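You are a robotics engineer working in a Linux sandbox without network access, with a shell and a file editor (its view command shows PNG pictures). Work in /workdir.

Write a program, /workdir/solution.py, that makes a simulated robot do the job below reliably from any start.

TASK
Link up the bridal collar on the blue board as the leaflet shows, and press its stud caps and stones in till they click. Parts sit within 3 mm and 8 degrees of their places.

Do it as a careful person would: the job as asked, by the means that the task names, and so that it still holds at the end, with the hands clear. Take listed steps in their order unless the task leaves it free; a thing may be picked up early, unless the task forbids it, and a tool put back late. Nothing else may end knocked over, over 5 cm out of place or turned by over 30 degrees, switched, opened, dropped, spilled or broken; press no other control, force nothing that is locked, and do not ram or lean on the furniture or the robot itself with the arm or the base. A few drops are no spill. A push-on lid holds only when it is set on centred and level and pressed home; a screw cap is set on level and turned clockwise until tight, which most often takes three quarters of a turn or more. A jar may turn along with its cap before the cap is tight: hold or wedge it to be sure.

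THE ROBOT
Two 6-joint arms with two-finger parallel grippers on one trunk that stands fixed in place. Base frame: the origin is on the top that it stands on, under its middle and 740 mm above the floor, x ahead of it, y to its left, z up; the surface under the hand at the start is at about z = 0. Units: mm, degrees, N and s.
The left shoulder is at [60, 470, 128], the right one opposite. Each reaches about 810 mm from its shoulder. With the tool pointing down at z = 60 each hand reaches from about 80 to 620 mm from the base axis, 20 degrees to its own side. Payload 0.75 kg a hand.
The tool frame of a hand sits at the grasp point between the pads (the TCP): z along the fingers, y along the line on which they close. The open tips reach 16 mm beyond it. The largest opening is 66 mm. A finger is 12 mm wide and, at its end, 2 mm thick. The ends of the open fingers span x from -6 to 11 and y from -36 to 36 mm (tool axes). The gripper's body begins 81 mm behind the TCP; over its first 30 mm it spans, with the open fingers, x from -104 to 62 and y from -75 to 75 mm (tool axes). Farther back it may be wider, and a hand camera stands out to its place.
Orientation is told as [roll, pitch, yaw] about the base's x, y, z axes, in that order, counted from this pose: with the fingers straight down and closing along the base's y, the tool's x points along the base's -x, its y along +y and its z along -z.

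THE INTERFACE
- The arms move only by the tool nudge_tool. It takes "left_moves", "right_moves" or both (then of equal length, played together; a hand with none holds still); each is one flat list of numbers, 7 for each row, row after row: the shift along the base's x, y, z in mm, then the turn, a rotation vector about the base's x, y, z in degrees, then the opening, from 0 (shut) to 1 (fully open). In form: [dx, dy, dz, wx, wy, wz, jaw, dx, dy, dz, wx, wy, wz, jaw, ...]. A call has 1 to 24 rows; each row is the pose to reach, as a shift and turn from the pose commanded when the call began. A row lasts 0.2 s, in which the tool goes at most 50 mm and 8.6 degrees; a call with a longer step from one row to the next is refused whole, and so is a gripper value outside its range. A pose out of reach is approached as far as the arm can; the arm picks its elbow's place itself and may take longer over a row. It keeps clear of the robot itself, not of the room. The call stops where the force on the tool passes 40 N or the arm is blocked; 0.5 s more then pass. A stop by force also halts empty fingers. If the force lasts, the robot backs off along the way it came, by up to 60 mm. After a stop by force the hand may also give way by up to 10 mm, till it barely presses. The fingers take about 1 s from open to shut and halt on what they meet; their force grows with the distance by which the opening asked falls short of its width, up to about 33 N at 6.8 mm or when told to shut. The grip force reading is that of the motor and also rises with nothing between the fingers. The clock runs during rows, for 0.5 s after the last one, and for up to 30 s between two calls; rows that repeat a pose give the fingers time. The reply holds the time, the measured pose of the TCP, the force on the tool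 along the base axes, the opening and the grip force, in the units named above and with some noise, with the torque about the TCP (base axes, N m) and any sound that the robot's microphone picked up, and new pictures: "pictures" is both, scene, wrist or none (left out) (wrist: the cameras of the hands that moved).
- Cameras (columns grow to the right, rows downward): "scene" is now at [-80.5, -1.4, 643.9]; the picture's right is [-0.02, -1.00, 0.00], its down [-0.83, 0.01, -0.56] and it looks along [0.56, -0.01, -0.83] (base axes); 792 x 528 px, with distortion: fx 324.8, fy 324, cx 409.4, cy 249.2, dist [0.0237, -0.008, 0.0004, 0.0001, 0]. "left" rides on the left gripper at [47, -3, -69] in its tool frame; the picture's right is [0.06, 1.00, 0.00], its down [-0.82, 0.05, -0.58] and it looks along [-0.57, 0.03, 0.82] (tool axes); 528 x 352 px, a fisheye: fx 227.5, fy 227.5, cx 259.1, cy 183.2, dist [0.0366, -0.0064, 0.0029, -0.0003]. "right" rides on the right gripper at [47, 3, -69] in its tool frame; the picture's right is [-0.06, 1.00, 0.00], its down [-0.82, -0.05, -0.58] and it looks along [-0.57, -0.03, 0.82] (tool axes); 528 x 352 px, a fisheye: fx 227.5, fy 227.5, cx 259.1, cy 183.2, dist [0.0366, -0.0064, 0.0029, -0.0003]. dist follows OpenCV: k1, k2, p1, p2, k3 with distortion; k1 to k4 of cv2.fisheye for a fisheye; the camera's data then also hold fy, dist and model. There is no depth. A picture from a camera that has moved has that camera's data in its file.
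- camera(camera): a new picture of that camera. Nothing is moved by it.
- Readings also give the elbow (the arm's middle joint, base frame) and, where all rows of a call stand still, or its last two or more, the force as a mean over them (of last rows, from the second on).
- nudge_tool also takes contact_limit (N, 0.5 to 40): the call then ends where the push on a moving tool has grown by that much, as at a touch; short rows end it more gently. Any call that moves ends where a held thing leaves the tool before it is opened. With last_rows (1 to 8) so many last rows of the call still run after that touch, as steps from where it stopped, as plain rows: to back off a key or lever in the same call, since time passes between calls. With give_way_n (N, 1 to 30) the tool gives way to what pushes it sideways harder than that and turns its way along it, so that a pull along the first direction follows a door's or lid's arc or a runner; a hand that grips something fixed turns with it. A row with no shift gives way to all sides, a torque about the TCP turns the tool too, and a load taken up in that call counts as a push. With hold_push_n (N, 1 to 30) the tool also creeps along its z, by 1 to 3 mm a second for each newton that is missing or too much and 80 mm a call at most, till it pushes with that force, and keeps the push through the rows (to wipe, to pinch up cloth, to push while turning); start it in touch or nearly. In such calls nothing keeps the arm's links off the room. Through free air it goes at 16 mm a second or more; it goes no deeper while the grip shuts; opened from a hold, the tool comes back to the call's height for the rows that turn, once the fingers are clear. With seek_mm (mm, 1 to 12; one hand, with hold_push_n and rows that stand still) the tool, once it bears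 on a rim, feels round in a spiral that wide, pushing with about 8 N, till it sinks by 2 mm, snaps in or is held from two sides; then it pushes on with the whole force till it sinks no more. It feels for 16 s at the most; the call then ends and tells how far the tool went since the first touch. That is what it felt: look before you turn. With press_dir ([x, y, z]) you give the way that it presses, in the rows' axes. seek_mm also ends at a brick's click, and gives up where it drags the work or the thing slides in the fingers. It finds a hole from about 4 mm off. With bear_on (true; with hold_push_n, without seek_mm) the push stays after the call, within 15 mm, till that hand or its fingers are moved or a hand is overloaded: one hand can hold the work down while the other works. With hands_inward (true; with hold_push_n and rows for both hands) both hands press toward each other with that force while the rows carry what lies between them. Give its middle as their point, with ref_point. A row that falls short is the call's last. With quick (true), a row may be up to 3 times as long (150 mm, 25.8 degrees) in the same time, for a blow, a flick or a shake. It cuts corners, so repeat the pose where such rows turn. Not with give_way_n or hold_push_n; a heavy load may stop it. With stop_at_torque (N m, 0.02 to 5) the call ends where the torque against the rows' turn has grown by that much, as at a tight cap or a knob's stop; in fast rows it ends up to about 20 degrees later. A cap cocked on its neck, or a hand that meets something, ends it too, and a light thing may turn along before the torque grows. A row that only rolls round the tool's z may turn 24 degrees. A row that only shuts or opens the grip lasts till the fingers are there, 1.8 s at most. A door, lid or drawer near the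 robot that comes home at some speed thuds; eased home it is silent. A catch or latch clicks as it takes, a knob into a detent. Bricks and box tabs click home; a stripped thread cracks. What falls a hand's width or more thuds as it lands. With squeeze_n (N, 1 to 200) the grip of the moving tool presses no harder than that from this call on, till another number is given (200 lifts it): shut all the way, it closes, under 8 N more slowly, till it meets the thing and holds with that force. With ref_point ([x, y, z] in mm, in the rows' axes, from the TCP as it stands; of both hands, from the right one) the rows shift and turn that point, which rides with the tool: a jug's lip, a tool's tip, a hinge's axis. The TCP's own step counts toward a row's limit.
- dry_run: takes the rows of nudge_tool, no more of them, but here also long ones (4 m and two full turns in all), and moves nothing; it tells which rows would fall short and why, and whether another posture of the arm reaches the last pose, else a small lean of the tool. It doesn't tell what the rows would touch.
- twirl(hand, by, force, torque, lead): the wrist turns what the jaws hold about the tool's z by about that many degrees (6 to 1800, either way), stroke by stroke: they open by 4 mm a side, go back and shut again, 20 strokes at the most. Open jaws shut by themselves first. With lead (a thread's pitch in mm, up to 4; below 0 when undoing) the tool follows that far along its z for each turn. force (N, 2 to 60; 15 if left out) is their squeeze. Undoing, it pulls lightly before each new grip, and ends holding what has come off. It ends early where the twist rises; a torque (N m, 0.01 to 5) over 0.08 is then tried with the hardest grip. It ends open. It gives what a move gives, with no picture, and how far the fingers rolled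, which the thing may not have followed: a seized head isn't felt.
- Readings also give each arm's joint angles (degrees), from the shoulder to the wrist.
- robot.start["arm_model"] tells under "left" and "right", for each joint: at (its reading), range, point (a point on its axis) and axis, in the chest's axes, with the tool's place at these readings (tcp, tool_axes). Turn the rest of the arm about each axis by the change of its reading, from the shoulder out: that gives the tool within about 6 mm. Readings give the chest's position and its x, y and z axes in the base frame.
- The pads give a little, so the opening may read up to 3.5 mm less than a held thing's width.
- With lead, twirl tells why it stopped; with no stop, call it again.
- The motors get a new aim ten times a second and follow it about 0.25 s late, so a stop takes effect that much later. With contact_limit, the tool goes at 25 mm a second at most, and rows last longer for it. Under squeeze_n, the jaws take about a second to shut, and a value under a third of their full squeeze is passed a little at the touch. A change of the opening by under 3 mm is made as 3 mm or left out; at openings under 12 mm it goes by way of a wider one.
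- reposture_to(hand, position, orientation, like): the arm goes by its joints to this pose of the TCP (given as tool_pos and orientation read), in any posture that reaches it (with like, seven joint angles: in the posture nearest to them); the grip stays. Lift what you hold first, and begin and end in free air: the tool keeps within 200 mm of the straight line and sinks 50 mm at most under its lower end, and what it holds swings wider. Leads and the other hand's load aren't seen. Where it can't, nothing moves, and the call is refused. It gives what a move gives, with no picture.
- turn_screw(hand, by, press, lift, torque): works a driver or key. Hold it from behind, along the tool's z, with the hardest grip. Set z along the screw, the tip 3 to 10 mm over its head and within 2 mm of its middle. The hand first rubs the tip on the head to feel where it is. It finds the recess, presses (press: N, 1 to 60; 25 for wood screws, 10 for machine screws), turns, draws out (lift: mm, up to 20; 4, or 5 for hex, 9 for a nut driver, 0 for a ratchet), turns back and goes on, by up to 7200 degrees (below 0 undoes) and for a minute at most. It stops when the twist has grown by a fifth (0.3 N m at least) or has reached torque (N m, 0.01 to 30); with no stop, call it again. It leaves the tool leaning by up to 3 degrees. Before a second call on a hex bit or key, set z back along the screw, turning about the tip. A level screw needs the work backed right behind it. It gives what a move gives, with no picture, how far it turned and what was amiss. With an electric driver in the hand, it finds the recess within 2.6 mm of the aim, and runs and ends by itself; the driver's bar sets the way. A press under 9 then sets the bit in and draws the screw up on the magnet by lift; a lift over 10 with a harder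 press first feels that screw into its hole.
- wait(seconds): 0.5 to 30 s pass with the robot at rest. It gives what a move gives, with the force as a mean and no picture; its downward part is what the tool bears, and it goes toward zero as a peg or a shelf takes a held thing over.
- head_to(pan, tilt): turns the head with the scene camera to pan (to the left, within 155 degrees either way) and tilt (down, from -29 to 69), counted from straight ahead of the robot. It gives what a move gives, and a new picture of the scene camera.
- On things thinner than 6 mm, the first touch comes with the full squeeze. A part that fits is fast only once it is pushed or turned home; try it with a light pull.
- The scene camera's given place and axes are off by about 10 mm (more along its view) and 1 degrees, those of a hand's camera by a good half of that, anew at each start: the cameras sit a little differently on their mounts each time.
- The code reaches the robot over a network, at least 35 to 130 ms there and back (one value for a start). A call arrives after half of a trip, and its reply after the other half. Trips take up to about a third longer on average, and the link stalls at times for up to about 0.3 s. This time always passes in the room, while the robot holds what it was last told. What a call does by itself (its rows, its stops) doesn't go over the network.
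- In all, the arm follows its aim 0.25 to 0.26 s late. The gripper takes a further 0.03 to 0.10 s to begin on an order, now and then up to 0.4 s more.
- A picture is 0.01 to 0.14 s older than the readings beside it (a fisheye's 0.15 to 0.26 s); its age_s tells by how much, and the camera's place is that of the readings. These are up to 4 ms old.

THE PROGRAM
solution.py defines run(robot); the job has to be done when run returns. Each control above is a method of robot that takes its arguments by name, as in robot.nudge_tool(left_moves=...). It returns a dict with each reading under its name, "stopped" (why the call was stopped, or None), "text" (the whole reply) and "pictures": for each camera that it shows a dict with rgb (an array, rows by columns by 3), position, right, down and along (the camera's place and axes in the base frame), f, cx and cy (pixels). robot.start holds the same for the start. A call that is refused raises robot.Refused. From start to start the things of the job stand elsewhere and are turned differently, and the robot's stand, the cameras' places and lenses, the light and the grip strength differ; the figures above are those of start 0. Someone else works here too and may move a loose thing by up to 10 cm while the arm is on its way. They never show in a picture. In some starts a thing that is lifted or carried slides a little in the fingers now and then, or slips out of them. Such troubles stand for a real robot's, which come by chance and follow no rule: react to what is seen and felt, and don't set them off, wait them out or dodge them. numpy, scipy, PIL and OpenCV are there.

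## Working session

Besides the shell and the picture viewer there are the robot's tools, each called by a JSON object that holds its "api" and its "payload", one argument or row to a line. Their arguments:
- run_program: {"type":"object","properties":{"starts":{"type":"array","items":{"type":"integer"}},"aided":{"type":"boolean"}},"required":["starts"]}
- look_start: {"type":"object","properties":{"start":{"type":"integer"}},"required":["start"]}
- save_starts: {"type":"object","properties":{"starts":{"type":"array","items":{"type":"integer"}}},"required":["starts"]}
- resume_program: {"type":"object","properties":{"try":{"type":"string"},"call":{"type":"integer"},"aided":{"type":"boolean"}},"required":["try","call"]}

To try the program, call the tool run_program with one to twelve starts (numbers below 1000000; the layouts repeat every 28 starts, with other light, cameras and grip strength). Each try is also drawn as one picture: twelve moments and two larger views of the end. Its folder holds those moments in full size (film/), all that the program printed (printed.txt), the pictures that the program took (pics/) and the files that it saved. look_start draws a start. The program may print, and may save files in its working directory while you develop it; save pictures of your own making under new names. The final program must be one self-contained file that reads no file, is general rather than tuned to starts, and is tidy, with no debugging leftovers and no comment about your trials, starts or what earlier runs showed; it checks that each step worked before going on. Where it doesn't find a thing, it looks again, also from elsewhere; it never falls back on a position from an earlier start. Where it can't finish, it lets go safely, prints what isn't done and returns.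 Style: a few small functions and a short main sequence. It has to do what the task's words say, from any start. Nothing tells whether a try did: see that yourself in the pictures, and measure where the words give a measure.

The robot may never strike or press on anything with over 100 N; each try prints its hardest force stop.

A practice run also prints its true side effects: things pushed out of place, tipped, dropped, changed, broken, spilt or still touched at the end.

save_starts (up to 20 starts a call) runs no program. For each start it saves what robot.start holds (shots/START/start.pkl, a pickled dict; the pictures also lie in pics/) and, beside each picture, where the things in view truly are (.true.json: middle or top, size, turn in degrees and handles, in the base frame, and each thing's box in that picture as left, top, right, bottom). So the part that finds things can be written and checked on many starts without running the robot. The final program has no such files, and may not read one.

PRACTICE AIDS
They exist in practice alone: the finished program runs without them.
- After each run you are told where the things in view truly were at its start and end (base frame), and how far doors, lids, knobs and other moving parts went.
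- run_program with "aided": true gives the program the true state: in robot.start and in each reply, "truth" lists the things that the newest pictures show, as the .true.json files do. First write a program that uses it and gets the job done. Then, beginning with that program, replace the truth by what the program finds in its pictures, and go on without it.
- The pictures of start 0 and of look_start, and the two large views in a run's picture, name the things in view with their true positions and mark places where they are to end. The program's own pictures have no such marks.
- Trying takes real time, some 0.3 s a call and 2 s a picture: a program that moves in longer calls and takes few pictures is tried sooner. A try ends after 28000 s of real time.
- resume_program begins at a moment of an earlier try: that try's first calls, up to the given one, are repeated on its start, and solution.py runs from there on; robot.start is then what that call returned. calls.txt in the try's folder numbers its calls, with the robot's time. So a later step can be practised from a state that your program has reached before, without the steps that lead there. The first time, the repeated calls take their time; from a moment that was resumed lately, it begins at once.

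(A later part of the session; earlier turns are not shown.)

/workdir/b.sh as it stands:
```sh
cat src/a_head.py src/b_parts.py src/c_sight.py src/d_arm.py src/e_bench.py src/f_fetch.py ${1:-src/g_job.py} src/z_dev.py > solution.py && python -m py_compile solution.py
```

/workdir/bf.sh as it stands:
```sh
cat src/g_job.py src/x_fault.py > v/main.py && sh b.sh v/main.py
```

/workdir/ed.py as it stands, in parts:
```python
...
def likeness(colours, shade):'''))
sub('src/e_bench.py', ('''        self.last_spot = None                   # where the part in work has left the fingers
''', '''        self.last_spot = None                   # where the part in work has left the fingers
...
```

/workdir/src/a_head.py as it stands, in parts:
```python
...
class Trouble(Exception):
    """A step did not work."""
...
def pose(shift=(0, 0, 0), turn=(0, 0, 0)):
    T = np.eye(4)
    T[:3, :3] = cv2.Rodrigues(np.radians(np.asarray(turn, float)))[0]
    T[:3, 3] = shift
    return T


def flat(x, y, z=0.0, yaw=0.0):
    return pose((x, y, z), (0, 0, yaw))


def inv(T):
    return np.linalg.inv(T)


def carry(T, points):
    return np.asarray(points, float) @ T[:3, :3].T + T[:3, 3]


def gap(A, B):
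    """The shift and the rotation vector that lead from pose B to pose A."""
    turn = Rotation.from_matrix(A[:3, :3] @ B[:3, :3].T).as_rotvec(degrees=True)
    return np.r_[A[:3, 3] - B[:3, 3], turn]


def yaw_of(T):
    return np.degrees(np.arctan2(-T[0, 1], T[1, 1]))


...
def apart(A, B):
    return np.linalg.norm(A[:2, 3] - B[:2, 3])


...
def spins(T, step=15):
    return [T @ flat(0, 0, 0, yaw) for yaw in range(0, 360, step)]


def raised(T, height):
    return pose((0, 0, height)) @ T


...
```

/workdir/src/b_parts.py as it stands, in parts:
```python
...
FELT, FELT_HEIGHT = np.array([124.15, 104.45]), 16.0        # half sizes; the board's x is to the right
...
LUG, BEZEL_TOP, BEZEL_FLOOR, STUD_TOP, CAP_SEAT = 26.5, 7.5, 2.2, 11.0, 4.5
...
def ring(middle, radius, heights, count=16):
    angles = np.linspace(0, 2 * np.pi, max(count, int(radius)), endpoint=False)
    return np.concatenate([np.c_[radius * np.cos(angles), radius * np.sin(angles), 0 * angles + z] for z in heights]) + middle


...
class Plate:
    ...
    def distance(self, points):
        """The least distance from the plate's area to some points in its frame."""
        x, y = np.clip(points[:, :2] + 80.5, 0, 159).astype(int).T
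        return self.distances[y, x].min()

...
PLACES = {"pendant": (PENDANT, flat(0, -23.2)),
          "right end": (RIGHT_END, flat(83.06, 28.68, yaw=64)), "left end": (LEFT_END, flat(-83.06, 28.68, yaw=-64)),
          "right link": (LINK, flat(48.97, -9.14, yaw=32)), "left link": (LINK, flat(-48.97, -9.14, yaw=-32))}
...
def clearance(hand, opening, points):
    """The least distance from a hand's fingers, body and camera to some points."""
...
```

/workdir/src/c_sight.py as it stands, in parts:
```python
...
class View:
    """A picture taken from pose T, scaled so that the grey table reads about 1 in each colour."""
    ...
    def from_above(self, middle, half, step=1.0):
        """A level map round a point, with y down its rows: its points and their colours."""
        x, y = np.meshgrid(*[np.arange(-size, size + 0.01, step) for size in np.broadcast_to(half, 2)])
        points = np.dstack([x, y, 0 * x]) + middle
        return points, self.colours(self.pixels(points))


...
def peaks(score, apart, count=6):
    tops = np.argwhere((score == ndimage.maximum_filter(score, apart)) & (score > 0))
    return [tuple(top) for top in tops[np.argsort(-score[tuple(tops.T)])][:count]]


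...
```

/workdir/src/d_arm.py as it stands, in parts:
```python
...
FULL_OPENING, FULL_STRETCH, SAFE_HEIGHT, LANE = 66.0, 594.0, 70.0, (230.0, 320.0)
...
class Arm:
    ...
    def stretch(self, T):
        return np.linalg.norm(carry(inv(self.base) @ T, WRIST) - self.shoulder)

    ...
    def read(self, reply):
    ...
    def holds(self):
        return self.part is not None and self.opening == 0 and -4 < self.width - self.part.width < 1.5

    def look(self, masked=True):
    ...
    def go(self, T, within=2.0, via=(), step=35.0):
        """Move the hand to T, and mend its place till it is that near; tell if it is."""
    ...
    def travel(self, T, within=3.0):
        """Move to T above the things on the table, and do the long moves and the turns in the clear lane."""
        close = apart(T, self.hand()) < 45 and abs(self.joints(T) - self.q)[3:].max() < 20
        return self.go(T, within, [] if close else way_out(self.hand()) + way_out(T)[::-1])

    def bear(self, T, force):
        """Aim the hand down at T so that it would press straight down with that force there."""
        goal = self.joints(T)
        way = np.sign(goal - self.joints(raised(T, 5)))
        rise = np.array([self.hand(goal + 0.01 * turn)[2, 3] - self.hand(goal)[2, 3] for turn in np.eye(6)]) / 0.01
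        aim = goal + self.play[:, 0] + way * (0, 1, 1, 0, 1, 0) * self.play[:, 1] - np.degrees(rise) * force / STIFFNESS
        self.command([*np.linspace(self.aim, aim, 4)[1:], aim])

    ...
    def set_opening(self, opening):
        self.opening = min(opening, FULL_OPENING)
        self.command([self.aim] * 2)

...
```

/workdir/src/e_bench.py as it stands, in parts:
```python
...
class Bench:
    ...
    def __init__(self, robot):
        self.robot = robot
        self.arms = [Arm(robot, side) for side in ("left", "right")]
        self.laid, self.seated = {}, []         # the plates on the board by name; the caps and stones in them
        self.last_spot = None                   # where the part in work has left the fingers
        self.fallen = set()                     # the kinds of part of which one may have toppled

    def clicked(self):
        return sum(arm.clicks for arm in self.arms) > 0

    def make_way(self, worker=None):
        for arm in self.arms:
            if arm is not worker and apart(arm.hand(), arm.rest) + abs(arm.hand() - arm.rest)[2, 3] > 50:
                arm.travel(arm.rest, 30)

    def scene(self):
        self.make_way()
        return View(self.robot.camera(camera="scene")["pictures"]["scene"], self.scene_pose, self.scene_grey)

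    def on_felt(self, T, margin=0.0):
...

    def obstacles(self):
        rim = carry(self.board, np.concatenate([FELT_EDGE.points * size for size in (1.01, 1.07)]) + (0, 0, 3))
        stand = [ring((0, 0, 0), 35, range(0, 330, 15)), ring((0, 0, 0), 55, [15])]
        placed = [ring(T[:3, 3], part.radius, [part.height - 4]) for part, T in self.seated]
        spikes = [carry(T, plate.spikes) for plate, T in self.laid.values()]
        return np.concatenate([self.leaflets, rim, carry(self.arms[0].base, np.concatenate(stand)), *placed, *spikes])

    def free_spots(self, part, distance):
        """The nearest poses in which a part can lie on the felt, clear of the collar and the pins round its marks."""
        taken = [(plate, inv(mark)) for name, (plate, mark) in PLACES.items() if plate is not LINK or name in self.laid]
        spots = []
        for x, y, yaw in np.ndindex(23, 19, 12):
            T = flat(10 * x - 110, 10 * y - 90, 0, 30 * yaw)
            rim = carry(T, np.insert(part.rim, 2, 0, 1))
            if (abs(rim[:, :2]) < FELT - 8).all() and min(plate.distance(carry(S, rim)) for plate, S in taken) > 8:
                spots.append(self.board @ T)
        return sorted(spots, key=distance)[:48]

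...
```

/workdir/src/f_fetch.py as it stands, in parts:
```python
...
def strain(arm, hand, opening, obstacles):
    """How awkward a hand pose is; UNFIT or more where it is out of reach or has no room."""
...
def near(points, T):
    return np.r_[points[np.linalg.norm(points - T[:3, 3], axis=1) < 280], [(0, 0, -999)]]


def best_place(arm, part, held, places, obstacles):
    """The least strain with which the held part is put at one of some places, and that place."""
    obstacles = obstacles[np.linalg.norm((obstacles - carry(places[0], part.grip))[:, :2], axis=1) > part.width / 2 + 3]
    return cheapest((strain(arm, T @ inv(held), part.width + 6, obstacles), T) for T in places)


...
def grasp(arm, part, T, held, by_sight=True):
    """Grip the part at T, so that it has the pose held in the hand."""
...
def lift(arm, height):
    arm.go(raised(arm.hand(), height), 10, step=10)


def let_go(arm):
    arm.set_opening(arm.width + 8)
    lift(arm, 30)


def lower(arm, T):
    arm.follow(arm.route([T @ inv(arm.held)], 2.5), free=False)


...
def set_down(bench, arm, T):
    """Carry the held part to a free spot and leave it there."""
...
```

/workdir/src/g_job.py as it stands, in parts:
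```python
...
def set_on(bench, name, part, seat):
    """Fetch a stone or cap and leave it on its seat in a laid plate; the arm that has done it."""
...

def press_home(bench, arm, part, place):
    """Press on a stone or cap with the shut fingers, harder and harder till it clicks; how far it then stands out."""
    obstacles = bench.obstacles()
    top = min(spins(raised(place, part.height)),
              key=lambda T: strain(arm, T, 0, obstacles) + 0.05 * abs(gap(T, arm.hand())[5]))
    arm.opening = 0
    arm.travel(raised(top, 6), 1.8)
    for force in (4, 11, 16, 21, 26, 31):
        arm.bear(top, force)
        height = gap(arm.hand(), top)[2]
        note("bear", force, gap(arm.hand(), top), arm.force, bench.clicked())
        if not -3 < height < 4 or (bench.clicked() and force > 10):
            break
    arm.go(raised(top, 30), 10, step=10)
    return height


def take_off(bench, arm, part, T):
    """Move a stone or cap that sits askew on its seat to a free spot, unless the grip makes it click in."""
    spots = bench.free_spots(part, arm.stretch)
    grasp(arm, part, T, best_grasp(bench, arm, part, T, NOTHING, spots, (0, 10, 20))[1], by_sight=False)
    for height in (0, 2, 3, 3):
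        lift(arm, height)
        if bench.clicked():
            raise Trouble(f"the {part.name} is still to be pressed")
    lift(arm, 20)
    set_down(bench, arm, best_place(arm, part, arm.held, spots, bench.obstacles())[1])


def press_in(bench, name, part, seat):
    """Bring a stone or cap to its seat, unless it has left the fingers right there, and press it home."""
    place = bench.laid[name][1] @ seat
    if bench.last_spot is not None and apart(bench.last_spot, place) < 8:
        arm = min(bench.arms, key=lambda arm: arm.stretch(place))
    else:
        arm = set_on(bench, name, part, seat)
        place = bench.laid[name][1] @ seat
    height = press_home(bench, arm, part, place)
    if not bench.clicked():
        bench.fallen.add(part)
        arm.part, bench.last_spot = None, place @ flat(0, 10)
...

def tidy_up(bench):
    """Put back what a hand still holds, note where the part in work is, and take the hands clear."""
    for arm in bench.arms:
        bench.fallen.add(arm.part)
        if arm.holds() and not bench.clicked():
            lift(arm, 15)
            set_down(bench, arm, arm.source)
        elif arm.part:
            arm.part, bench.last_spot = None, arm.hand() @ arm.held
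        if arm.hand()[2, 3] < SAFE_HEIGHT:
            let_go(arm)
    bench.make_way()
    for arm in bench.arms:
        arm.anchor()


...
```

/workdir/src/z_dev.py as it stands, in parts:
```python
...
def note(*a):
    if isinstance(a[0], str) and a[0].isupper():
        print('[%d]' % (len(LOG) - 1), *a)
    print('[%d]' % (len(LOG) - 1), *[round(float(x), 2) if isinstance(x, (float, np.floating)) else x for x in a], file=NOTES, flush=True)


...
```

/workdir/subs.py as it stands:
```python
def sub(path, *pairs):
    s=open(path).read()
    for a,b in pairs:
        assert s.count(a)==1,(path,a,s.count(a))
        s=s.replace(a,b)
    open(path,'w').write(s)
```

```bash
cd /workdir && cat > /tmp/e.py <<'E'
from subs import sub
sub('src/d_arm.py',
('''        return self.part is not None and self.opening == 0 and -4 < self.width - self.part.width < 1.5
''','''        sizes = (self.part.width, self.part.height) if self.part and self.opening == 0 else [np.nan]
        return min(sizes) - 4 < self.width < max(sizes) + 1.5
'''))
sub('src/e_bench.py',
('''        self.last_spot = None                   # where the part in work has left the fingers
        self.fallen = set()                     # the kinds of part of which one may have toppled

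''','''        self.fallen = set()                     # the kinds of part of which one may have toppled
        self.begin_step()

    def begin_step(self):
        self.first_view = self.last_spot = None  # the head's first view in this step; where its part has left the fingers
        for arm in self.arms:
            arm.part, arm.clicks = None, 0

'''),
('''        return View(self.robot.camera(camera="scene")["pictures"]["scene"], self.scene_pose, self.scene_grey)
''','''        view = View(self.robot.camera(camera="scene")["pictures"]["scene"], self.scene_pose, self.scene_grey)
        self.first_view = self.first_view or view
        return view
'''),
('''    def obstacles(self):
''','''    def stray(self, part):
        """The spot on or beside the collar where a stone or cap has come to lie during this step, or None."""
        if self.first_view is not None:
            (points, before), (_, now) = (view.from_above(carry(self.board, (0, 0, 9)), FELT[::-1])
                                          for view in (self.first_view, self.scene()))
            changed = np.clip(np.linalg.norm(now - before, axis=-1) / 0.3, 0, 1)
            level = cv2.GaussianBlur(changed, (0, 0), part.radius / 1.5)
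            note("stray", [(points[top].round(), level[top].round(2)) for top in peaks(level, 20, 3)])
            for top, (plate, T) in itertools.product(peaks(level - 0.65, 20), self.laid.values()):
                spot = carry(inv(T), [points[top]])
                if abs(spot[0, 0]) < 45 and plate.distance(spot) < part.radius + 13:
                    return flat(*points[top][:2], FELT_HEIGHT)
        return None

    def obstacles(self):
'''),
('''        spots = []
        for x, y, yaw''','''        spots, room = [], 8 if isinstance(part, Plate) else 17
        for x, y, yaw'''),
("for plate, S in taken) > 8:","for plate, S in taken) > room:"))
s=open('src/g_job.py').read()
a=s.index('def press_home'); b=s.index('def tidy_up')
s=s[:a]+'''def press_home(bench, arm, part, place):
    """Press on a stone or cap with the shut fingers, harder and harder; tell if it has clicked in."""
    obstacles = bench.obstacles()
    top = min(spins(raised(place, part.height)),
              key=lambda T: strain(arm, T, 0, obstacles) + 0.05 * abs(gap(T, arm.hand())[5]))
    arm.opening = 0
    arm.travel(raised(top, 6), 1.8)
    for force in (4, 11, 16, 21, 26, 31):
        arm.bear(top, force)
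        height = gap(arm.hand(), top)[2]
        note("bear", force, gap(arm.hand(), top), arm.force, bench.clicked())
        if not -3 < height < 4 or (bench.clicked() and force > 10):
            break
    arm.go(raised(top, 30), 10, step=10)
    return bench.clicked() and abs(height) < 3


def take_off(bench, part, spot):
    """Move a stone or cap that has strayed onto the collar to a free spot, unless the grip makes it click in."""
    arm = min(bench.arms, key=lambda arm: arm.stretch(spot))
    walls = [ring(carry(T @ seat, (0, 0, -BEZEL_FLOOR)), stone.radius + 1.6, [BEZEL_TOP], 32)
             for plate, T in bench.laid.values() for stone, seat in plate.bezels]
    obstacles, opening = near(np.concatenate([bench.obstacles(), *walls]), spot), part.width + 11
    hand = min((S for height in (5, 9, 12.5) for S in spins(raised(spot, height))),
               key=lambda S: strain(arm, S, opening, obstacles) + 20 * (clearance(S, opening, obstacles) < 1.2) + 2 * S[2, 3])
    note("TAKE OFF", part.name, hand[:3, 3], clearance(hand, opening, obstacles))
    bench.fallen.add(part)
    grasp(arm, part, hand @ pose(-part.grip), pose(-part.grip), by_sight=False)
    for height in (0, 2, 3, 3):
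        lift(arm, height)
        if bench.clicked():
            raise Trouble(f"the {part.name} is still to be pressed")
    lift(arm, 20)
    set_down(bench, arm, best_place(arm, part, arm.held, bench.free_spots(part, arm.stretch), bench.obstacles())[1])


def press_in(bench, name, part, seat):
    """Bring a stone or cap to its seat, unless it has fallen right onto that, and press it home."""
    place, spot = bench.laid[name][1] @ seat, bench.stray(part)
    if bench.clicked() or (spot is not None and apart(spot, place) < 4):
        arm = min(bench.arms, key=lambda arm: arm.stretch(place))
    else:
        if spot is not None:
            take_off(bench, part, spot)
        arm = set_on(bench, name, part, seat)
        place = bench.laid[name][1] @ seat
    if not press_home(bench, arm, part, place):
        if not bench.clicked() and (spot := bench.stray(part)) is not None:
            take_off(bench, part, spot)
        raise Trouble(f"the {part.name} has not clicked in")
    bench.seated.append((part, place))


'''+s[b:]
open('src/g_job.py','w').write(s)
sub('src/g_job.py',('''        for arm in bench.arms:
            bench.last_spot, arm.part, arm.clicks = None, None, 0
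''','''        bench.begin_step()
'''),("tries=6","tries=8"))
E
python /tmp/e.py; grep -n "def set_on" -A18 src/g_job.py; grep -n "def tidy_up" -A16 src/g_job.py
```

```text
45:def set_on(bench, name, part, seat):
46-    """Fetch a stone or cap and leave it on its seat in a laid plate; the arm that has done it."""
47-    arm, place = fetch(bench, part, spins(bench.laid[name][1] @ seat))
48-    aside = 30 * unit((carry(bench.board, (0, 70, 0)) - place[:3, 3])[:2])
49-    hovers = [pose((*shift, 22)) @ place @ inv(arm.held) for shift in (aside, (0, 0))]
50-    for hover in hovers if clearance(hovers[0], 0, bench.leaflets) > 5 else hovers[1:]:
51-        arm.travel(hover, 2)
52-        view = arm.look()
53-        seen = check_hold(arm, view)
54-        bench.refresh(view.without([(part, arm.hand() @ arm.held)]))
55-        if seen:
56-            break
57-    place = flat(*(bench.laid[name][1] @ seat)[:3, 3], yaw_of(place))
58-    land(arm, place, STUD_TOP - CAP_SEAT if part is CAP else BEZEL_TOP - BEZEL_FLOOR)
59-    let_go(arm)
60-    return arm
61-
62-
63-def press_home(bench, arm, part, place):
116:def tidy_up(bench):
117-    """Put back what a hand still holds, note where the part in work is, and take the hands clear."""
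118-    for arm in bench.arms:
119-        bench.fallen.add(arm.part)
120-        if arm.holds() and not bench.clicked():
121-            lift(arm, 15)
122-            set_down(bench, arm, arm.source)
123-        elif arm.part:
124-            arm.part, bench.last_spot = None, arm.hand() @ arm.held
125-        if arm.hand()[2, 3] < SAFE_HEIGHT:
126-            let_go(arm)
127-    bench.make_way()
128-    for arm in bench.arms:
129-        arm.anchor()
130-
131-
132-def persist(bench, step, *arguments, tries=8):
```

```bash
cd /workdir && cat > /tmp/e.py <<'E'
from subs import sub
sub('src/g_job.py',
('''    let_go(arm)
    return arm
''','''    let_go(arm)
    arm.part = bench.last_spot = None
    return arm
'''),
('''    if not press_home(bench, arm, part, place):
''','''    if not press_home(bench, arm, part, place):
        bench.fallen.add(part)
'''),
('''    bench.fallen.add(part)
    grasp(arm''','''    grasp(arm'''))
E
python /tmp/e.py; cat > src/x_fault.py <<'E'

# ---- fault injection (development only)
_land, _done, _rng, _B = land, [], [], []
P_ROUND = dict(none=.35, hover=.1, rim=.15, over=.4)
P_PLATE = dict(none=1.0, hover=0, rim=0, over=0)
_Bench = Bench


def Bench(robot):
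    _B.append(_Bench(robot))
    return _B[-1]


def land(arm, place, rim):
    bench = _B[0]
    if not _rng:
        _rng.append(np.random.default_rng(int(abs(place[1, 3]) * 100)))
    rng = _rng[0]
    first = not any(np.linalg.norm(place[:2, 3] - k) < 6 and p is arm.part for p, k in _done)
    _done.append((arm.part, place[:2, 3]))
    P = P_PLATE if isinstance(arm.part, Plate) else P_ROUND
    kind = rng.choice(list(P), p=list(P.values())) if first else 'none'
    if kind == 'none':
        return _land(arm, place, rim)
    note("INJECT", arm.part.name, kind)
    a = rng.uniform(0, 6.28)
    if kind == 'hover':
        arm.go(raised(place, rng.uniform(15, 28)) @ inv(arm.held), 3)
    elif kind == 'rim':
        S = place @ flat(*rng.uniform(2.5, 5) * np.array([np.cos(a), np.sin(a)]))
        arm.go(raised(S, rim + 5) @ inv(arm.held), 2)
        lower(arm, raised(S, rim - 1))
        return
    else:
        while True:
            mark = bench.board @ list(PLACES.values())[rng.integers(5)][1]
            p = carry(mark, (rng.uniform(-25, 25), rng.uniform(-40, 15), 0))
            G = flat(*p[:2], place[2, 3] + rng.uniform(25, 50), yaw_of(place)) @ inv(arm.held)
            if arm.stretch(G) < FULL_STRETCH:
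                break
        arm.travel(G @ pose(turn=(0, rng.uniform(-8, 8), 0)), 10)
    arm.set_opening(50)
    raise Trouble("injected")
E
sh bf.sh
```

```text
(no output)
```

{"api": "run_program", "payload": {
  "starts": [3,6,21,27],
  "aided": true
}}

```text
start 3: the program ran to its end; ended at 1190 s after 819 calls; force stops 0; side effects: none; picture: runs/030_start3/film.png
truly, at the start (base frame, mm): long pendant plate middle [235.0, 167.0, 6.0], turned -165.0 degrees; left end plate middle [248.0, 283.0, 5.0], turned 9.0 degrees; right end plate middle [352.0, 177.0, 5.0], turned -86.0 degrees; link plate middle [-1.0, 135.0, 4.0], turned 163.0 degrees; link plate middle [94.0, 131.0, 4.0], turned -94.0 degrees; stud cap middle [408.0, -196.0, 6.0], turned -68.0 degrees; stud cap middle [122.0, -181.0, 6.0], turned -10.0 degrees; stud cap middle [288.0, -232.0, 6.0], turned 123.0 degrees; stud cap middle [405.0, -112.0, 6.0], turned -166.0 degrees; red cabochon middle [270.0, -421.0, 8.0], turned 126.0 degrees; white cabochon middle [164.0, -230.0, 7.0], turned -154.0 degrees; white cabochon middle [361.0, -226.0, 7.0], turned -146.0 degrees; green cabochon middle [196.0, -337.0, 8.0], turned -92.0 degrees; green cabochon middle [81.0, -222.0, 8.0], turned 115.0 degrees; blue cabochon middle [254.0, -229.0, 8.0], turned 101.0 degrees; blue cabochon middle [210.0, -228.0, 8.0], turned 124.0 degrees
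truly, at the end (base frame, mm): long pendant plate middle [197.0, -29.0, 22.0], turned -90.0 degrees; left end plate middle [291.0, 68.0, 21.0], turned -152.0 degrees; right end plate middle [291.0, -127.0, 21.0], turned -25.0 degrees; link plate middle [231.0, 27.0, 20.0], turned -123.0 degrees; link plate middle [231.0, -86.0, 20.0], turned -59.0 degrees; stud cap middle [228.0, -56.0, 26.0], turned -175.0 degrees; stud cap middle [228.0, -3.0, 26.0], turned -39.0 degrees; stud cap middle [256.0, 42.0, 26.0], turned 164.0 degrees; stud cap middle [255.0, -102.0, 26.0], turned 78.0 degrees; red cabochon middle [222.0, -29.0, 26.0], turned 69.0 degrees; white cabochon middle [172.0, -30.0, 25.0], turned 147.0 degrees; white cabochon middle [195.0, -29.0, 25.0], turned -15.0 degrees; green cabochon middle [235.0, 24.0, 26.0], turned 58.0 degrees; green cabochon middle [235.0, -83.0, 26.0], turned 138.0 degrees; blue cabochon middle [276.0, 61.0, 26.0], turned 39.0 degrees; blue cabochon middle [276.0, -121.0, 26.0], turned 158.0 degrees
[236] INJECT stud cap over
[238] TROUBLE injected
[245] TAKE OFF stud cap [190.01 -57.    21.  ] 8.2596765144617
[372] INJECT white stone over
[374] TROUBLE injected
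[380] TAKE OFF white stone [206.01 -67.    21.  ] 3.0416536727746406
[415] REPLY t=622.5 ['the right tool went since the first touch: [-0.9, -1.3, -3.1]', 'stopped in row 2 (right hand): it sank and bears again, or is held from two sides; the commanded pose is now the measured one']
[477] INJECT red stone over
[479] TROUBLE injected
[484] TAKE OFF red stone [196.01  -6.    25.  ] 1.9350585573332957
[509] RIGHTING red stone right 21.002051824082077 90.0 20.00000000000001
[643] INJECT green stone over
[645] TROUBLE injected
[692] INJECT green stone over
[694] TROUBLE injected
[730] TAKE OFF green stone [232.01  19.    25.  ] 1.5
[747] TROUBLE the green stone has not clicked in
[757] RIGHTING green stone left 15.11652162207951 180.0 110.0
[775] RIGHTING green stone left 19.838012693230375 90.0 19.999999999999993
The collar is done.
cpu 47.7

start 6: the program ran to its end; ended at 1195 s after 799 calls; force stops 0; side effects: none; picture: runs/030_start6/film.png
truly, at the start (base frame, mm): long pendant plate middle [165.0, 144.0, 6.0], turned -95.0 degrees; left end plate middle [507.0, 298.0, 5.0], turned -144.0 degrees; right end plate middle [364.0, 178.0, 5.0], turned -94.0 degrees; link plate middle [222.0, 307.0, 4.0], turned 42.0 degrees; link plate middle [345.0, 293.0, 4.0], turned 61.0 degrees; stud cap middle [116.0, -58.0, 6.0], turned 124.0 degrees; stud cap middle [236.0, -228.0, 6.0], turned -170.0 degrees; stud cap middle [143.0, -306.0, 6.0], turned -44.0 degrees; stud cap middle [354.0, -273.0, 6.0], turned -41.0 degrees; red cabochon middle [553.0, -317.0, 8.0], turned -145.0 degrees; white cabochon middle [96.0, -13.0, 7.0], turned -147.0 degrees; white cabochon middle [186.0, -215.0, 7.0], turned -66.0 degrees; green cabochon middle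 [356.0, -452.0, 8.0], turned 148.0 degrees; green cabochon middle [199.0, -270.0, 8.0], turned -90.0 degrees; blue cabochon middle [296.0, -282.0, 8.0], turned 28.0 degrees; blue cabochon middle [130.0, -119.0, 8.0], turned 175.0 degrees
truly, at the end (base frame, mm): long pendant plate middle [246.0, -31.0, 22.0], turned -91.0 degrees; left end plate middle [341.0, 67.0, 21.0], turned -152.0 degrees; right end plate middle [341.0, -126.0, 21.0], turned -23.0 degrees; link plate middle [279.0, -87.0, 20.0], turned -59.0 degrees; link plate middle [281.0, 24.0, 20.0], turned -122.0 degrees; stud cap middle [304.0, -103.0, 26.0], turned 102.0 degrees; stud cap middle [277.0, -58.0, 26.0], turned -139.0 degrees; stud cap middle [277.0, -5.0, 26.0], turned -28.0 degrees; stud cap middle [306.0, 40.0, 26.0], turned -13.0 degrees; red cabochon middle [271.0, -31.0, 26.0], turned 35.0 degrees; white cabochon middle [244.0, -31.0, 25.0], turned -132.0 degrees; white cabochon middle [221.0, -30.0, 25.0], turned 14.0 degrees; green cabochon middle [285.0, 21.0, 26.0], turned -138.0 degrees; green cabochon middle [283.0, -85.0, 26.0], turned 63.0 degrees; blue cabochon middle [326.0, 59.0, 26.0], turned -32.0 degrees; blue cabochon middle [325.0, -120.0, 26.0], turned -162.0 degrees
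[214] REPLY t=322.7 ['the right tool went since the first touch: [-2.5, -2.7, -6.5]', 'heard: snap', 'stopped in row 2 (right hand): it sank and bears again, or is held from two sides; the commanded pose is now the measured one']
[249] INJECT stud cap over
[251] TROUBLE injected
[255] TAKE OFF stud cap [319.43 -43.38  21.  ] 12.233710157536283
[281] RIGHTING stud cap right 52.56203608038656 90.0 19.999999999999975
[359] INJECT stud cap over
[361] TROUBLE injected
[367] TAKE OFF stud cap [268.43 -94.38  21.  ] 12.135025880731622
[387] RIGHTING stud cap right 21.642959054380896 90.0 19.999999999999993
[454] INJECT white stone over
[456] TROUBLE injected
[466] RIGHTING white stone left 18.186732036124628 90.0 19.999999999999993
[519] INJECT red stone over
[521] TROUBLE injected
[547] REPLY t=834.3 ['the left tool went since the first touch: [-1.2, 3.5, -2.7]', 'stopped in row 2 (left hand): it sank and bears again, or is held from two sides; the commanded pose is now the measured one']
[616] INJECT blue stone over
[618] TROUBLE injected
[624] TAKE OFF blue stone [252.43 -70.38  21.  ] 8.125738634025028
[686] INJECT green stone over
[688] TROUBLE injected
[699] RIGHTING green stone right 20.422530858619275 90.0 20.00000000000001
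[753] INJECT green stone over
[755] TROUBLE injected
The collar is done.
cpu 62.3

start 21: the program ran to its end; ended at 1390 s after 994 calls; force stops 0; side effects: none; picture: runs/030_start21/film.png
truly, at the start (base frame, mm): long pendant plate middle [275.0, 128.0, 6.0], turned 75.0 degrees; left end plate middle [583.0, 170.0, 5.0], turned 49.0 degrees; right end plate middle [394.0, 138.0, 5.0], turned -95.0 degrees; link plate middle [37.0, 111.0, 4.0], turned 29.0 degrees; link plate middle [114.0, -44.0, 4.0], turned 124.0 degrees; stud cap middle [356.0, -412.0, 6.0], turned 162.0 degrees; stud cap middle [240.0, -391.0, 6.0], turned 132.0 degrees; stud cap middle [527.0, -362.0, 6.0], turned 147.0 degrees; stud cap middle [353.0, -456.0, 6.0], turned 32.0 degrees; red cabochon middle [332.0, -241.0, 8.0], turned -84.0 degrees; white cabochon middle [347.0, -497.0, 7.0], turned -116.0 degrees; white cabochon middle [200.0, -390.0, 7.0], turned 80.0 degrees; green cabochon middle [507.0, -414.0, 8.0], turned 165.0 degrees; green cabochon middle [329.0, -312.0, 8.0], turned 137.0 degrees; blue cabochon middle [256.0, -329.0, 8.0], turned 75.0 degrees; blue cabochon middle [20.0, -332.0, 8.0], turned 82.0 degrees
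truly, at the end (base frame, mm): long pendant plate middle [247.0, -80.0, 22.0], turned -90.0 degrees; left end plate middle [341.0, 17.0, 21.0], turned -154.0 degrees; right end plate middle [341.0, -176.0, 21.0], turned -27.0 degrees; link plate middle [281.0, -135.0, 20.0], turned -57.0 degrees; link plate middle [281.0, -24.0, 20.0], turned -122.0 degrees; stud cap middle [356.0, -412.0, 6.0], turned 162.0 degrees; stud cap middle [220.0, -180.0, 22.0], turned -59.0 degrees; stud cap middle [527.0, -362.0, 6.0], turned 147.0 degrees; stud cap middle [278.0, -53.0, 26.0], turned 107.0 degrees; red cabochon middle [332.0, -241.0, 8.0], turned -84.0 degrees; white cabochon middle [347.0, -497.0, 7.0], turned -116.0 degrees; white cabochon middle [200.0, -390.0, 7.0], turned 80.0 degrees; green cabochon middle [507.0, -414.0, 8.0], turned 165.0 degrees; green cabochon middle [329.0, -312.0, 8.0], turned 137.0 degrees; blue cabochon middle [256.0, -329.0, 8.0], turned 75.0 degrees; blue cabochon middle [20.0, -332.0, 8.0], turned 82.0 degrees
E no hand can bring the stud cap to its place
[493] RIGHTING stud cap right 23.802417792691706 90.0 90.0
[508] RIGHTING stud cap right 24.093921714231808 90.0 90.0
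[526] RIGHTING stud cap right 23.515910552936578 90.0 90.0
[543] RIGHTING stud cap right 24.310929778009744 90.0 90.0
[559] RIGHTING stud cap right 23.107409032404707 90.0 90.0
[574] RIGHTING stud cap right 23.92886621751078 90.0 90.0
[585] TROUBLE no hand can bring the stud cap to its place
[595] RIGHTING stud cap right 23.19709962708417 90.0 90.0
[611] RIGHTING stud cap right 22.697870549160484 90.0 90.0
[626] RIGHTING stud cap right 24.530706184679893 90.0 90.0
[641] RIGHTING stud cap right 22.910875483156403 90.0 90.0
[658] RIGHTING stud cap right 24.402806488060662 90.0 90.0
[674] RIGHTING stud cap right 23.183894248463808 90.0 90.0
[687] TROUBLE no hand can bring the stud cap to its place
[697] RIGHTING stud cap right 23.02964097863778 90.0 90.0
[713] RIGHTING stud cap right 23.56174878718551 90.0 90.0
[728] RIGHTING stud cap right 23.973269225809215 90.0 90.0
[743] RIGHTING stud cap right 22.624891384138223 90.0 90.0
[759] RIGHTING stud cap right 23.03791295210114 90.0 90.0
[774] RIGHTING stud cap right 24.056258990103338 90.0 90.0
[785] TROUBLE no hand can bring the stud cap to its place
[795] RIGHTING stud cap right 23.83476180400863 90.0 90.0
[811] RIGHTING stud cap right 25.22882216996048 90.0 90.0
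[826] RIGHTING stud cap right 22.569286684324474 90.0 90.0
[841] RIGHTING stud cap right 22.70935445704729 90.0 90.0
[856] RIGHTING stud cap right 22.500710534493958 90.0 90.0
[871] RIGHTING stud cap right 24.429082248284516 90.0 90.0
[882] TROUBLE no hand can bring the stud cap to its place
[892] RIGHTING stud cap right 22.718916216676742 90.0 90.0
[909] RIGHTING stud cap right 22.681510006090438 90.0 90.0
[924] RIGHTING stud cap right 24.00383526885888 90.0 90.0
[943] RIGHTING stud cap right 23.471976322157815 90.0 90.0
[958] RIGHTING stud cap right 22.751993375308 90.0 90.0
[974] RIGHTING stud cap right 23.719341202667497 90.0 90.0
[989] TROUBLE no hand can bring the stud cap to its place
Not done: press in a stud cap on the pendant; press in a stud cap on the right end; press in a stud cap on the left end; press in a white stone on the pendant; press in a white stone on the pendant; press in a red stone on the pendant; press in a blue stone on the right end; press in a blue stone on the left end; press in a green stone on the right link; press in a green stone on the left link
cpu 95.7

start 27: the program ran to its end; ended at 1345 s after 890 calls; force stops 0; side effects: none; picture: runs/030_start27/film.png
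truly, at the start (base frame, mm): long pendant plate middle [136.0, -12.0, 6.0], turned -158.0 degrees; left end plate middle [446.0, 84.0, 5.0], turned -87.0 degrees; right end plate middle [269.0, 10.0, 5.0], turned -70.0 degrees; link plate middle [267.0, 151.0, 4.0], turned -72.0 degrees; link plate middle [356.0, 90.0, 4.0], turned 89.0 degrees; stud cap middle [120.0, -291.0, 6.0], turned -49.0 degrees; stud cap middle [207.0, -432.0, 6.0], turned -75.0 degrees; stud cap middle [431.0, -629.0, 6.0], turned 45.0 degrees; stud cap middle [254.0, -358.0, 6.0], turned -6.0 degrees; red cabochon middle [157.0, -370.0, 8.0], turned 161.0 degrees; white cabochon middle [457.0, -496.0, 7.0], turned -69.0 degrees; white cabochon middle [526.0, -475.0, 7.0], turned 107.0 degrees; green cabochon middle [361.0, -453.0, 8.0], turned -83.0 degrees; green cabochon middle [291.0, -390.0, 8.0], turned -172.0 degrees; blue cabochon middle [97.0, -599.0, 8.0], turned 67.0 degrees; blue cabochon middle [411.0, -504.0, 8.0], turned -116.0 degrees
truly, at the end (base frame, mm): long pendant plate middle [247.0, -180.0, 22.0], turned -91.0 degrees; left end plate middle [341.0, -84.0, 21.0], turned -155.0 degrees; right end plate middle [341.0, -277.0, 21.0], turned -24.0 degrees; link plate middle [279.0, -237.0, 20.0], turned -59.0 degrees; link plate middle [280.0, -125.0, 20.0], turned -120.0 degrees; stud cap middle [278.0, -154.0, 26.0], turned 119.0 degrees; stud cap middle [305.0, -109.0, 26.0], turned -102.0 degrees; stud cap middle [304.0, -252.0, 26.0], turned 111.0 degrees; stud cap middle [277.0, -207.0, 26.0], turned 39.0 degrees; red cabochon middle [272.0, -181.0, 26.0], turned 160.0 degrees; white cabochon middle [222.0, -180.0, 25.0], turned -25.0 degrees; white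 cabochon middle [245.0, -180.0, 25.0], turned -180.0 degrees; green cabochon middle [284.0, -128.0, 26.0], turned -23.0 degrees; green cabochon middle [284.0, -234.0, 26.0], turned -81.0 degrees; blue cabochon middle [325.0, -90.0, 26.0], turned -163.0 degrees; blue cabochon middle [325.0, -270.0, 26.0], turned -153.0 degrees
[165] REPLY t=298.3 ['the right tool went since the first touch: [0.3, 0.2, -4.0]', 'stopped in row 2 (right hand): it sank and bears again, or is held from two sides; the commanded pose is now the measured one']
[265] INJECT stud cap over
[267] TROUBLE injected
[273] TAKE OFF stud cap [ 286.73 -244.38   25.  ] 1.5
[297] RIGHTING stud cap right 48.3443843585173 90.0 90.0
[312] RIGHTING stud cap right 22.91463121526666 90.0 20.000000000000032
[389] INJECT stud cap over
[391] TROUBLE injected
[470] TROUBLE the stud cap was not found
[515] TROUBLE the stud cap was not found
[524] RIGHTING stud cap right 15.08209175894272 180.0 110.0
[541] RIGHTING stud cap right 22.846359449387666 90.0 90.0
[556] RIGHTING stud cap right 23.342437252802952 90.0 19.999999999999993
[580] INJECT stud cap over
[582] TROUBLE injected
[588] TAKE OFF stud cap [ 264.73 -231.38   21.  ] 4.694065392185064
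[608] RIGHTING stud cap right 56.62459717132483 90.0 90.0
[623] RIGHTING stud cap right 22.956950943581802 90.0 20.00000000000001
[763] INJECT blue stone over
[765] TROUBLE injected
[771] TAKE OFF blue stone [ 331.73 -238.38   21.  ] 17.17079746287859
The collar is done.
cpu 73.0
```

```bash
cd /workdir && awk -F'[][]' '$2>=388 && $2<=526' runs/030_start27/notes.txt | cut -c1-220 | head -70; echo; awk -F'[][]' '$2>=215 && $2<=330' runs/030_start21/notes.txt | grep -v -E "refresh|in hand" | cut -c1-200 | head -60
```

```text
[389] in hand stud cap [-0.06 -0.05  0.03 -0.   -0.    0.  ] 1.0 11.2
[389] refresh pendant [-0.36  0.19  0.25  0.11  0.22  0.4 ] 0.93
[389] refresh right end [-0.19  0.03  0.09  0.01  0.02 -0.12] 0.94
[389] refresh left end [0. 0. 0. 0. 0. 0.] 0.0
[389] refresh right link [-0.24  0.01  0.38  0.03  0.09  0.44] 0.95
[389] refresh left link [0. 0. 0. 0. 0. 0.] 0.0
[389] INJECT stud cap over
[391] TROUBLE injected
[397] stray [(array([ 329., -229.,   25.]), np.float32(0.97)), (array([ 285., -184.,   25.]), np.float32(0.14)), (array([ 408., -307.,   25.]), np.float32(0.1))]
[397] plan stud cap right 0.2 lean 0.0 direct
[399] loose stud cap [(np.float32(2.24), 329.0, -227.0, 16.0)]
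[401] loose stud cap [(np.float32(3.11), 304.0, -240.0, 16.0), (np.float32(2.79), 330.0, -230.0, 16.0)]
[401] posture stud cap 90 5.01 17.83 0.3
[401] measure stud cap [ 310.46 -240.79   22.2   111.19   28.46 -111.19] 0.48
[403] loose stud cap [(np.float32(1.24), 435.0, -644.0, 0.0), (np.float32(1.08), 330.0, -230.0, 16.0)]
[403] plan stud cap right 0.01 lean 0.0 direct
[405] loose stud cap [(np.float32(1.44), 436.0, -642.0, 0.0)]
[407] loose stud cap [(np.float32(1.5), 436.0, -642.0, 0.0)]
[407] posture stud cap 0 49.51 49.51 0.48
[407] measure stud cap [ 436.65 -641.63    0.      0.      0.      0.  ] 1.0
[407] plan stud cap right 0.01 lean 0.0 direct
[410] measure stud cap [ 436.18 -641.44    0.      0.      0.      0.  ] 0.98
[413] at grasp [-0.74  0.53  0.22  0.06  0.3  -0.19]
[414] in hand stud cap [ 0.36  0.09  0.03 -0.   -0.   -0.  ] 1.0 11.2
[419] in hand stud cap [-0.05 -0.04  0.04  0.   -0.    0.  ] 1.0 11.2
[419] refresh pendant [-0.07  0.02  0.19  0.05  0.19  0.04] 0.96
[419] refresh right end [-0.14  0.06 -0.03  0.03  0.08 -0.18] 0.94
[419] refresh left end [0. 0. 0. 0. 0. 0.] 0.0
[419] refresh right link [-0.13  0.08  0.32  0.01  0.07  0.19] 0.97
[419] refresh left link [0.35 0.78 0.04 0.01 0.02 0.18] 0.72
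[421] land [0. 0.] [-1.36  0.3   2.12  0.15 -0.02  0.17] [1.1 1.  3.4]
[426]   t=666.8 ['heard: snap']
[426] bear 4 [ 0.19  0.47  0.59  0.13 -0.14  0.08] [-0.8 -0.5  9.3] True
[427] bear 11 [ 0.21  0.49  0.38  0.19 -0.23  0.08] [ 1.1 -0.1 18.4] True
[430] loose stud cap [(np.float32(1.09), 332.0, -230.0, 16.0)]
[430] plan stud cap right 0.02 lean 0.0 direct
[432] loose stud cap [(np.float32(1.96), 329.0, -228.0, 16.0)]
[434] loose stud cap [(np.float32(3.16), 304.0, -241.0, 16.0), (np.float32(2.97), 330.0, -229.0, 16.0)]
[434] posture stud cap 90 8.88 19.01 0.24
[434] measure stud cap [ 310.05 -241.39   22.2   112.25   26.93 -112.25] 0.45
[436] loose stud cap [(np.float32(1.1), 332.0, -230.0, 16.0)]
[437] loose stud cap [(np.float32(1.09), 332.0, -230.0, 16.0)]
[439] loose stud cap []
[441] loose stud cap []
[443] loose stud cap [(np.float32(1.34), 272.0, -256.0, 16.0)]
[443] plan stud cap right 0.01 lean 0.0 direct
[445] loose stud cap [(np.float32(1.97), 331.0, -230.0, 16.0), (np.float32(0.72), 226.0, -200.0, 16.0)]
[447] loose stud cap [(np.float32(3.04), 306.0, -243.0, 16.0), (np.float32(2.86), 330.0, -230.0, 16.0)]
[447] posture stud cap 90 11.91 20.62 0.17
[447] measure stud cap [ 302.83 -239.93   22.2    47.33   80.68  -47.33] 0.47
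[449] loose stud cap []
[449] posture stud cap 90 6.71 18.47 -0.05
[449] measure stud cap [ 223.75 -204.05   22.2   -63.01   73.08   63.01] 0.35
[451] loose stud cap []
[454] loose stud cap []
[456] loose stud cap []
[458] loose stud cap []
[460] loose stud cap []
[463] loose stud cap [(np.float32(1.19), 328.0, -229.0, 16.0)]
[463] plan stud cap right 0.02 lean 0.0 direct
[465] loose stud cap [(np.float32(2.08), 330.0, -230.0, 16.0)]
[467] loose stud cap [(np.float32(3.11), 305.0, -243.0, 16.0), (np.float32(2.96), 329.0, -230.0, 16.0)]
[467] posture stud cap 90 13.1 19.67 0.23
[467] measure stud cap [ 303.57 -239.7    22.2    47.48   80.62  -47.48] 0.47
[470] loose stud cap []
[470] TROUBLE the stud cap was not found
[474] stray [(array([ 279., -159.,   25.]), np.float32(0.12)), (array([ 305., -259.,   25.]), np.float32(0.11)), (array([ 256., -207.,   25.]), np.float32(0.1))]
[475] loose stud cap [(np.float32(1.1), 330.0, -230.0, 16.0)]
[475] plan stud cap right 0.02 lean 0.0 direct
[477] loose stud cap [(np.float32(2.2), 330.0, -230.0, 16.0)]

[223] board in [0. 0. 0. 0. 0. 0.] 0.0
[223] studs apart 53.05
[228] land [0. 0.] [ 0.11  0.13  4.65  0.43 -0.13  0.  ] [1.1 1.7 3.5]
[229] land [0. 0.] [ 0.22  0.    1.62  0.02 -0.13  0.02] [-3.1 -8.8  0.4]
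[233] measure link plate [ 273.28  -24.24   16.15    0.44   -0.33 -122.56] 0.97
[233] board in [0. 0. 0. 0. 0. 0.] 0.0
[233] laid left link [ 0.06  0.49  0.15 -0.06 -0.44 -0.69]
[235] loose stud cap [(np.float32(1.08), 338.0, -407.0, 0.0), (np.float32(1.08), 220.0, -386.0, 0.0), (np.float32(1.0), 334.0, -450.0, 0.0)]
[235] plan stud cap right 0.07 lean 0.0 direct
[237] loose stud cap [(np.float32(1.51), 335.0, -450.0, 0.0), (np.float32(1.46), 338.0, -406.0, 0.0)]
[237] measure stud cap [ 336.47 -450.18    0.      0.      0.      0.  ] 0.98
[237] plan stud cap right 0.09 lean 0.0 direct
[241] measure stud cap [ 336.31 -450.17    0.      0.      0.      0.  ] 0.92
[243] at grasp [ 1.7  -0.25  3.15  0.25 -0.28  0.02]
[253] land [0. 0.] [-0.05 -0.29  2.05  0.13 -0.17  0.06] [0.4 2.3 3.2]
[257]   t=395.8 ['heard: snap']
[257] bear 4 [ 0.86 -0.66  0.7   0.2  -0.06 -0.04] [ 1.6  1.5 13.6] True
[258] bear 11 [ 0.91 -0.59  0.68  0.14 -0.25 -0.05] [ 0.  -2.4 17.2] True
[261] loose stud cap [(np.float32(1.08), 220.0, -386.0, 0.0), (np.float32(1.08), 338.0, -407.0, 0.0)]
[261] plan stud cap right 0.24 lean 0.0 direct
[263] loose stud cap [(np.float32(1.36), 222.0, -386.0, 0.0)]
[263] measure stud cap [ 223.11 -385.72    0.      0.      0.      0.  ] 0.97
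[263] plan stud cap right 0.24 lean 0.0 direct
[265] measure stud cap [ 223.17 -385.68    0.      0.      0.      0.  ] 1.0
[267] at grasp [ 0.32  0.6   0.44  0.18 -0.28  0.24]
[275] INJECT stud cap hover
[277] TROUBLE injected
[283] stray [(array([366., -58.,  25.]), np.float32(0.96)), (array([ 248., -117.,   25.]), np.float32(0.14)), (array([ 270., -141.,   25.]), np.float32(0.13))]
[283] plan stud cap right 34.77 lean 0.0 direct
[285] loose stud cap [(np.float32(1.52), 360.0, -57.0, 16.0)]
[288] loose stud cap [(np.float32(2.29), 367.0, -57.0, 16.0)]
[288] posture stud cap 90 28.58 53.17 0.2
[288] measure stud cap [363.87 -53.04  22.2   49.72  79.69 -49.72] 1.0
[288] RIGHTING stud cap right 26.23 90.0 90.0
[292] measure stud cap [363.9  -53.45  22.2   49.89  79.61 -49.89] 1.0
[296] at grasp [-0.63  1.05 -1.18  0.45  0.27  0.14]
[304] plan stud cap right 0.21 lean 0.0 direct
[306] loose stud cap [(np.float32(1.35), 201.0, -171.0, 16.0)]
[308] loose stud cap [(np.float32(2.45), 200.0, -171.0, 16.0)]
[308] posture stud cap 90 36.88 51.0 0.31
[308] measure stud cap [ 204.93 -169.18   22.2   110.37   29.62 -110.37] 1.0
[308] RIGHTING stud cap right 22.33 90.0 90.0
[311] measure stud cap [ 205.15 -169.08   22.2   110.63   29.26 -110.63] 1.0
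[314] at grasp [-0.25 -0.26 -1.37 -0.13  0.28  0.05]
[321] plan stud cap right 0.21 lean 0.0 direct
[323] loose stud cap [(np.float32(1.42), 202.0, -173.0, 16.0)]
[325] loose stud cap [(np.float32(2.47), 201.0, -172.0, 16.0)]
[325] posture stud cap 90 34.47 49.41 0.32
[325] measure stud cap [ 206.5  -171.     22.2   110.81   29.01 -110.81] 1.0
[325] RIGHTING stud cap right 22.67 90.0 90.0
[329] measure stud cap [ 206.78 -171.08   22.2   111.     28.74 -111.  ] 1.0
```

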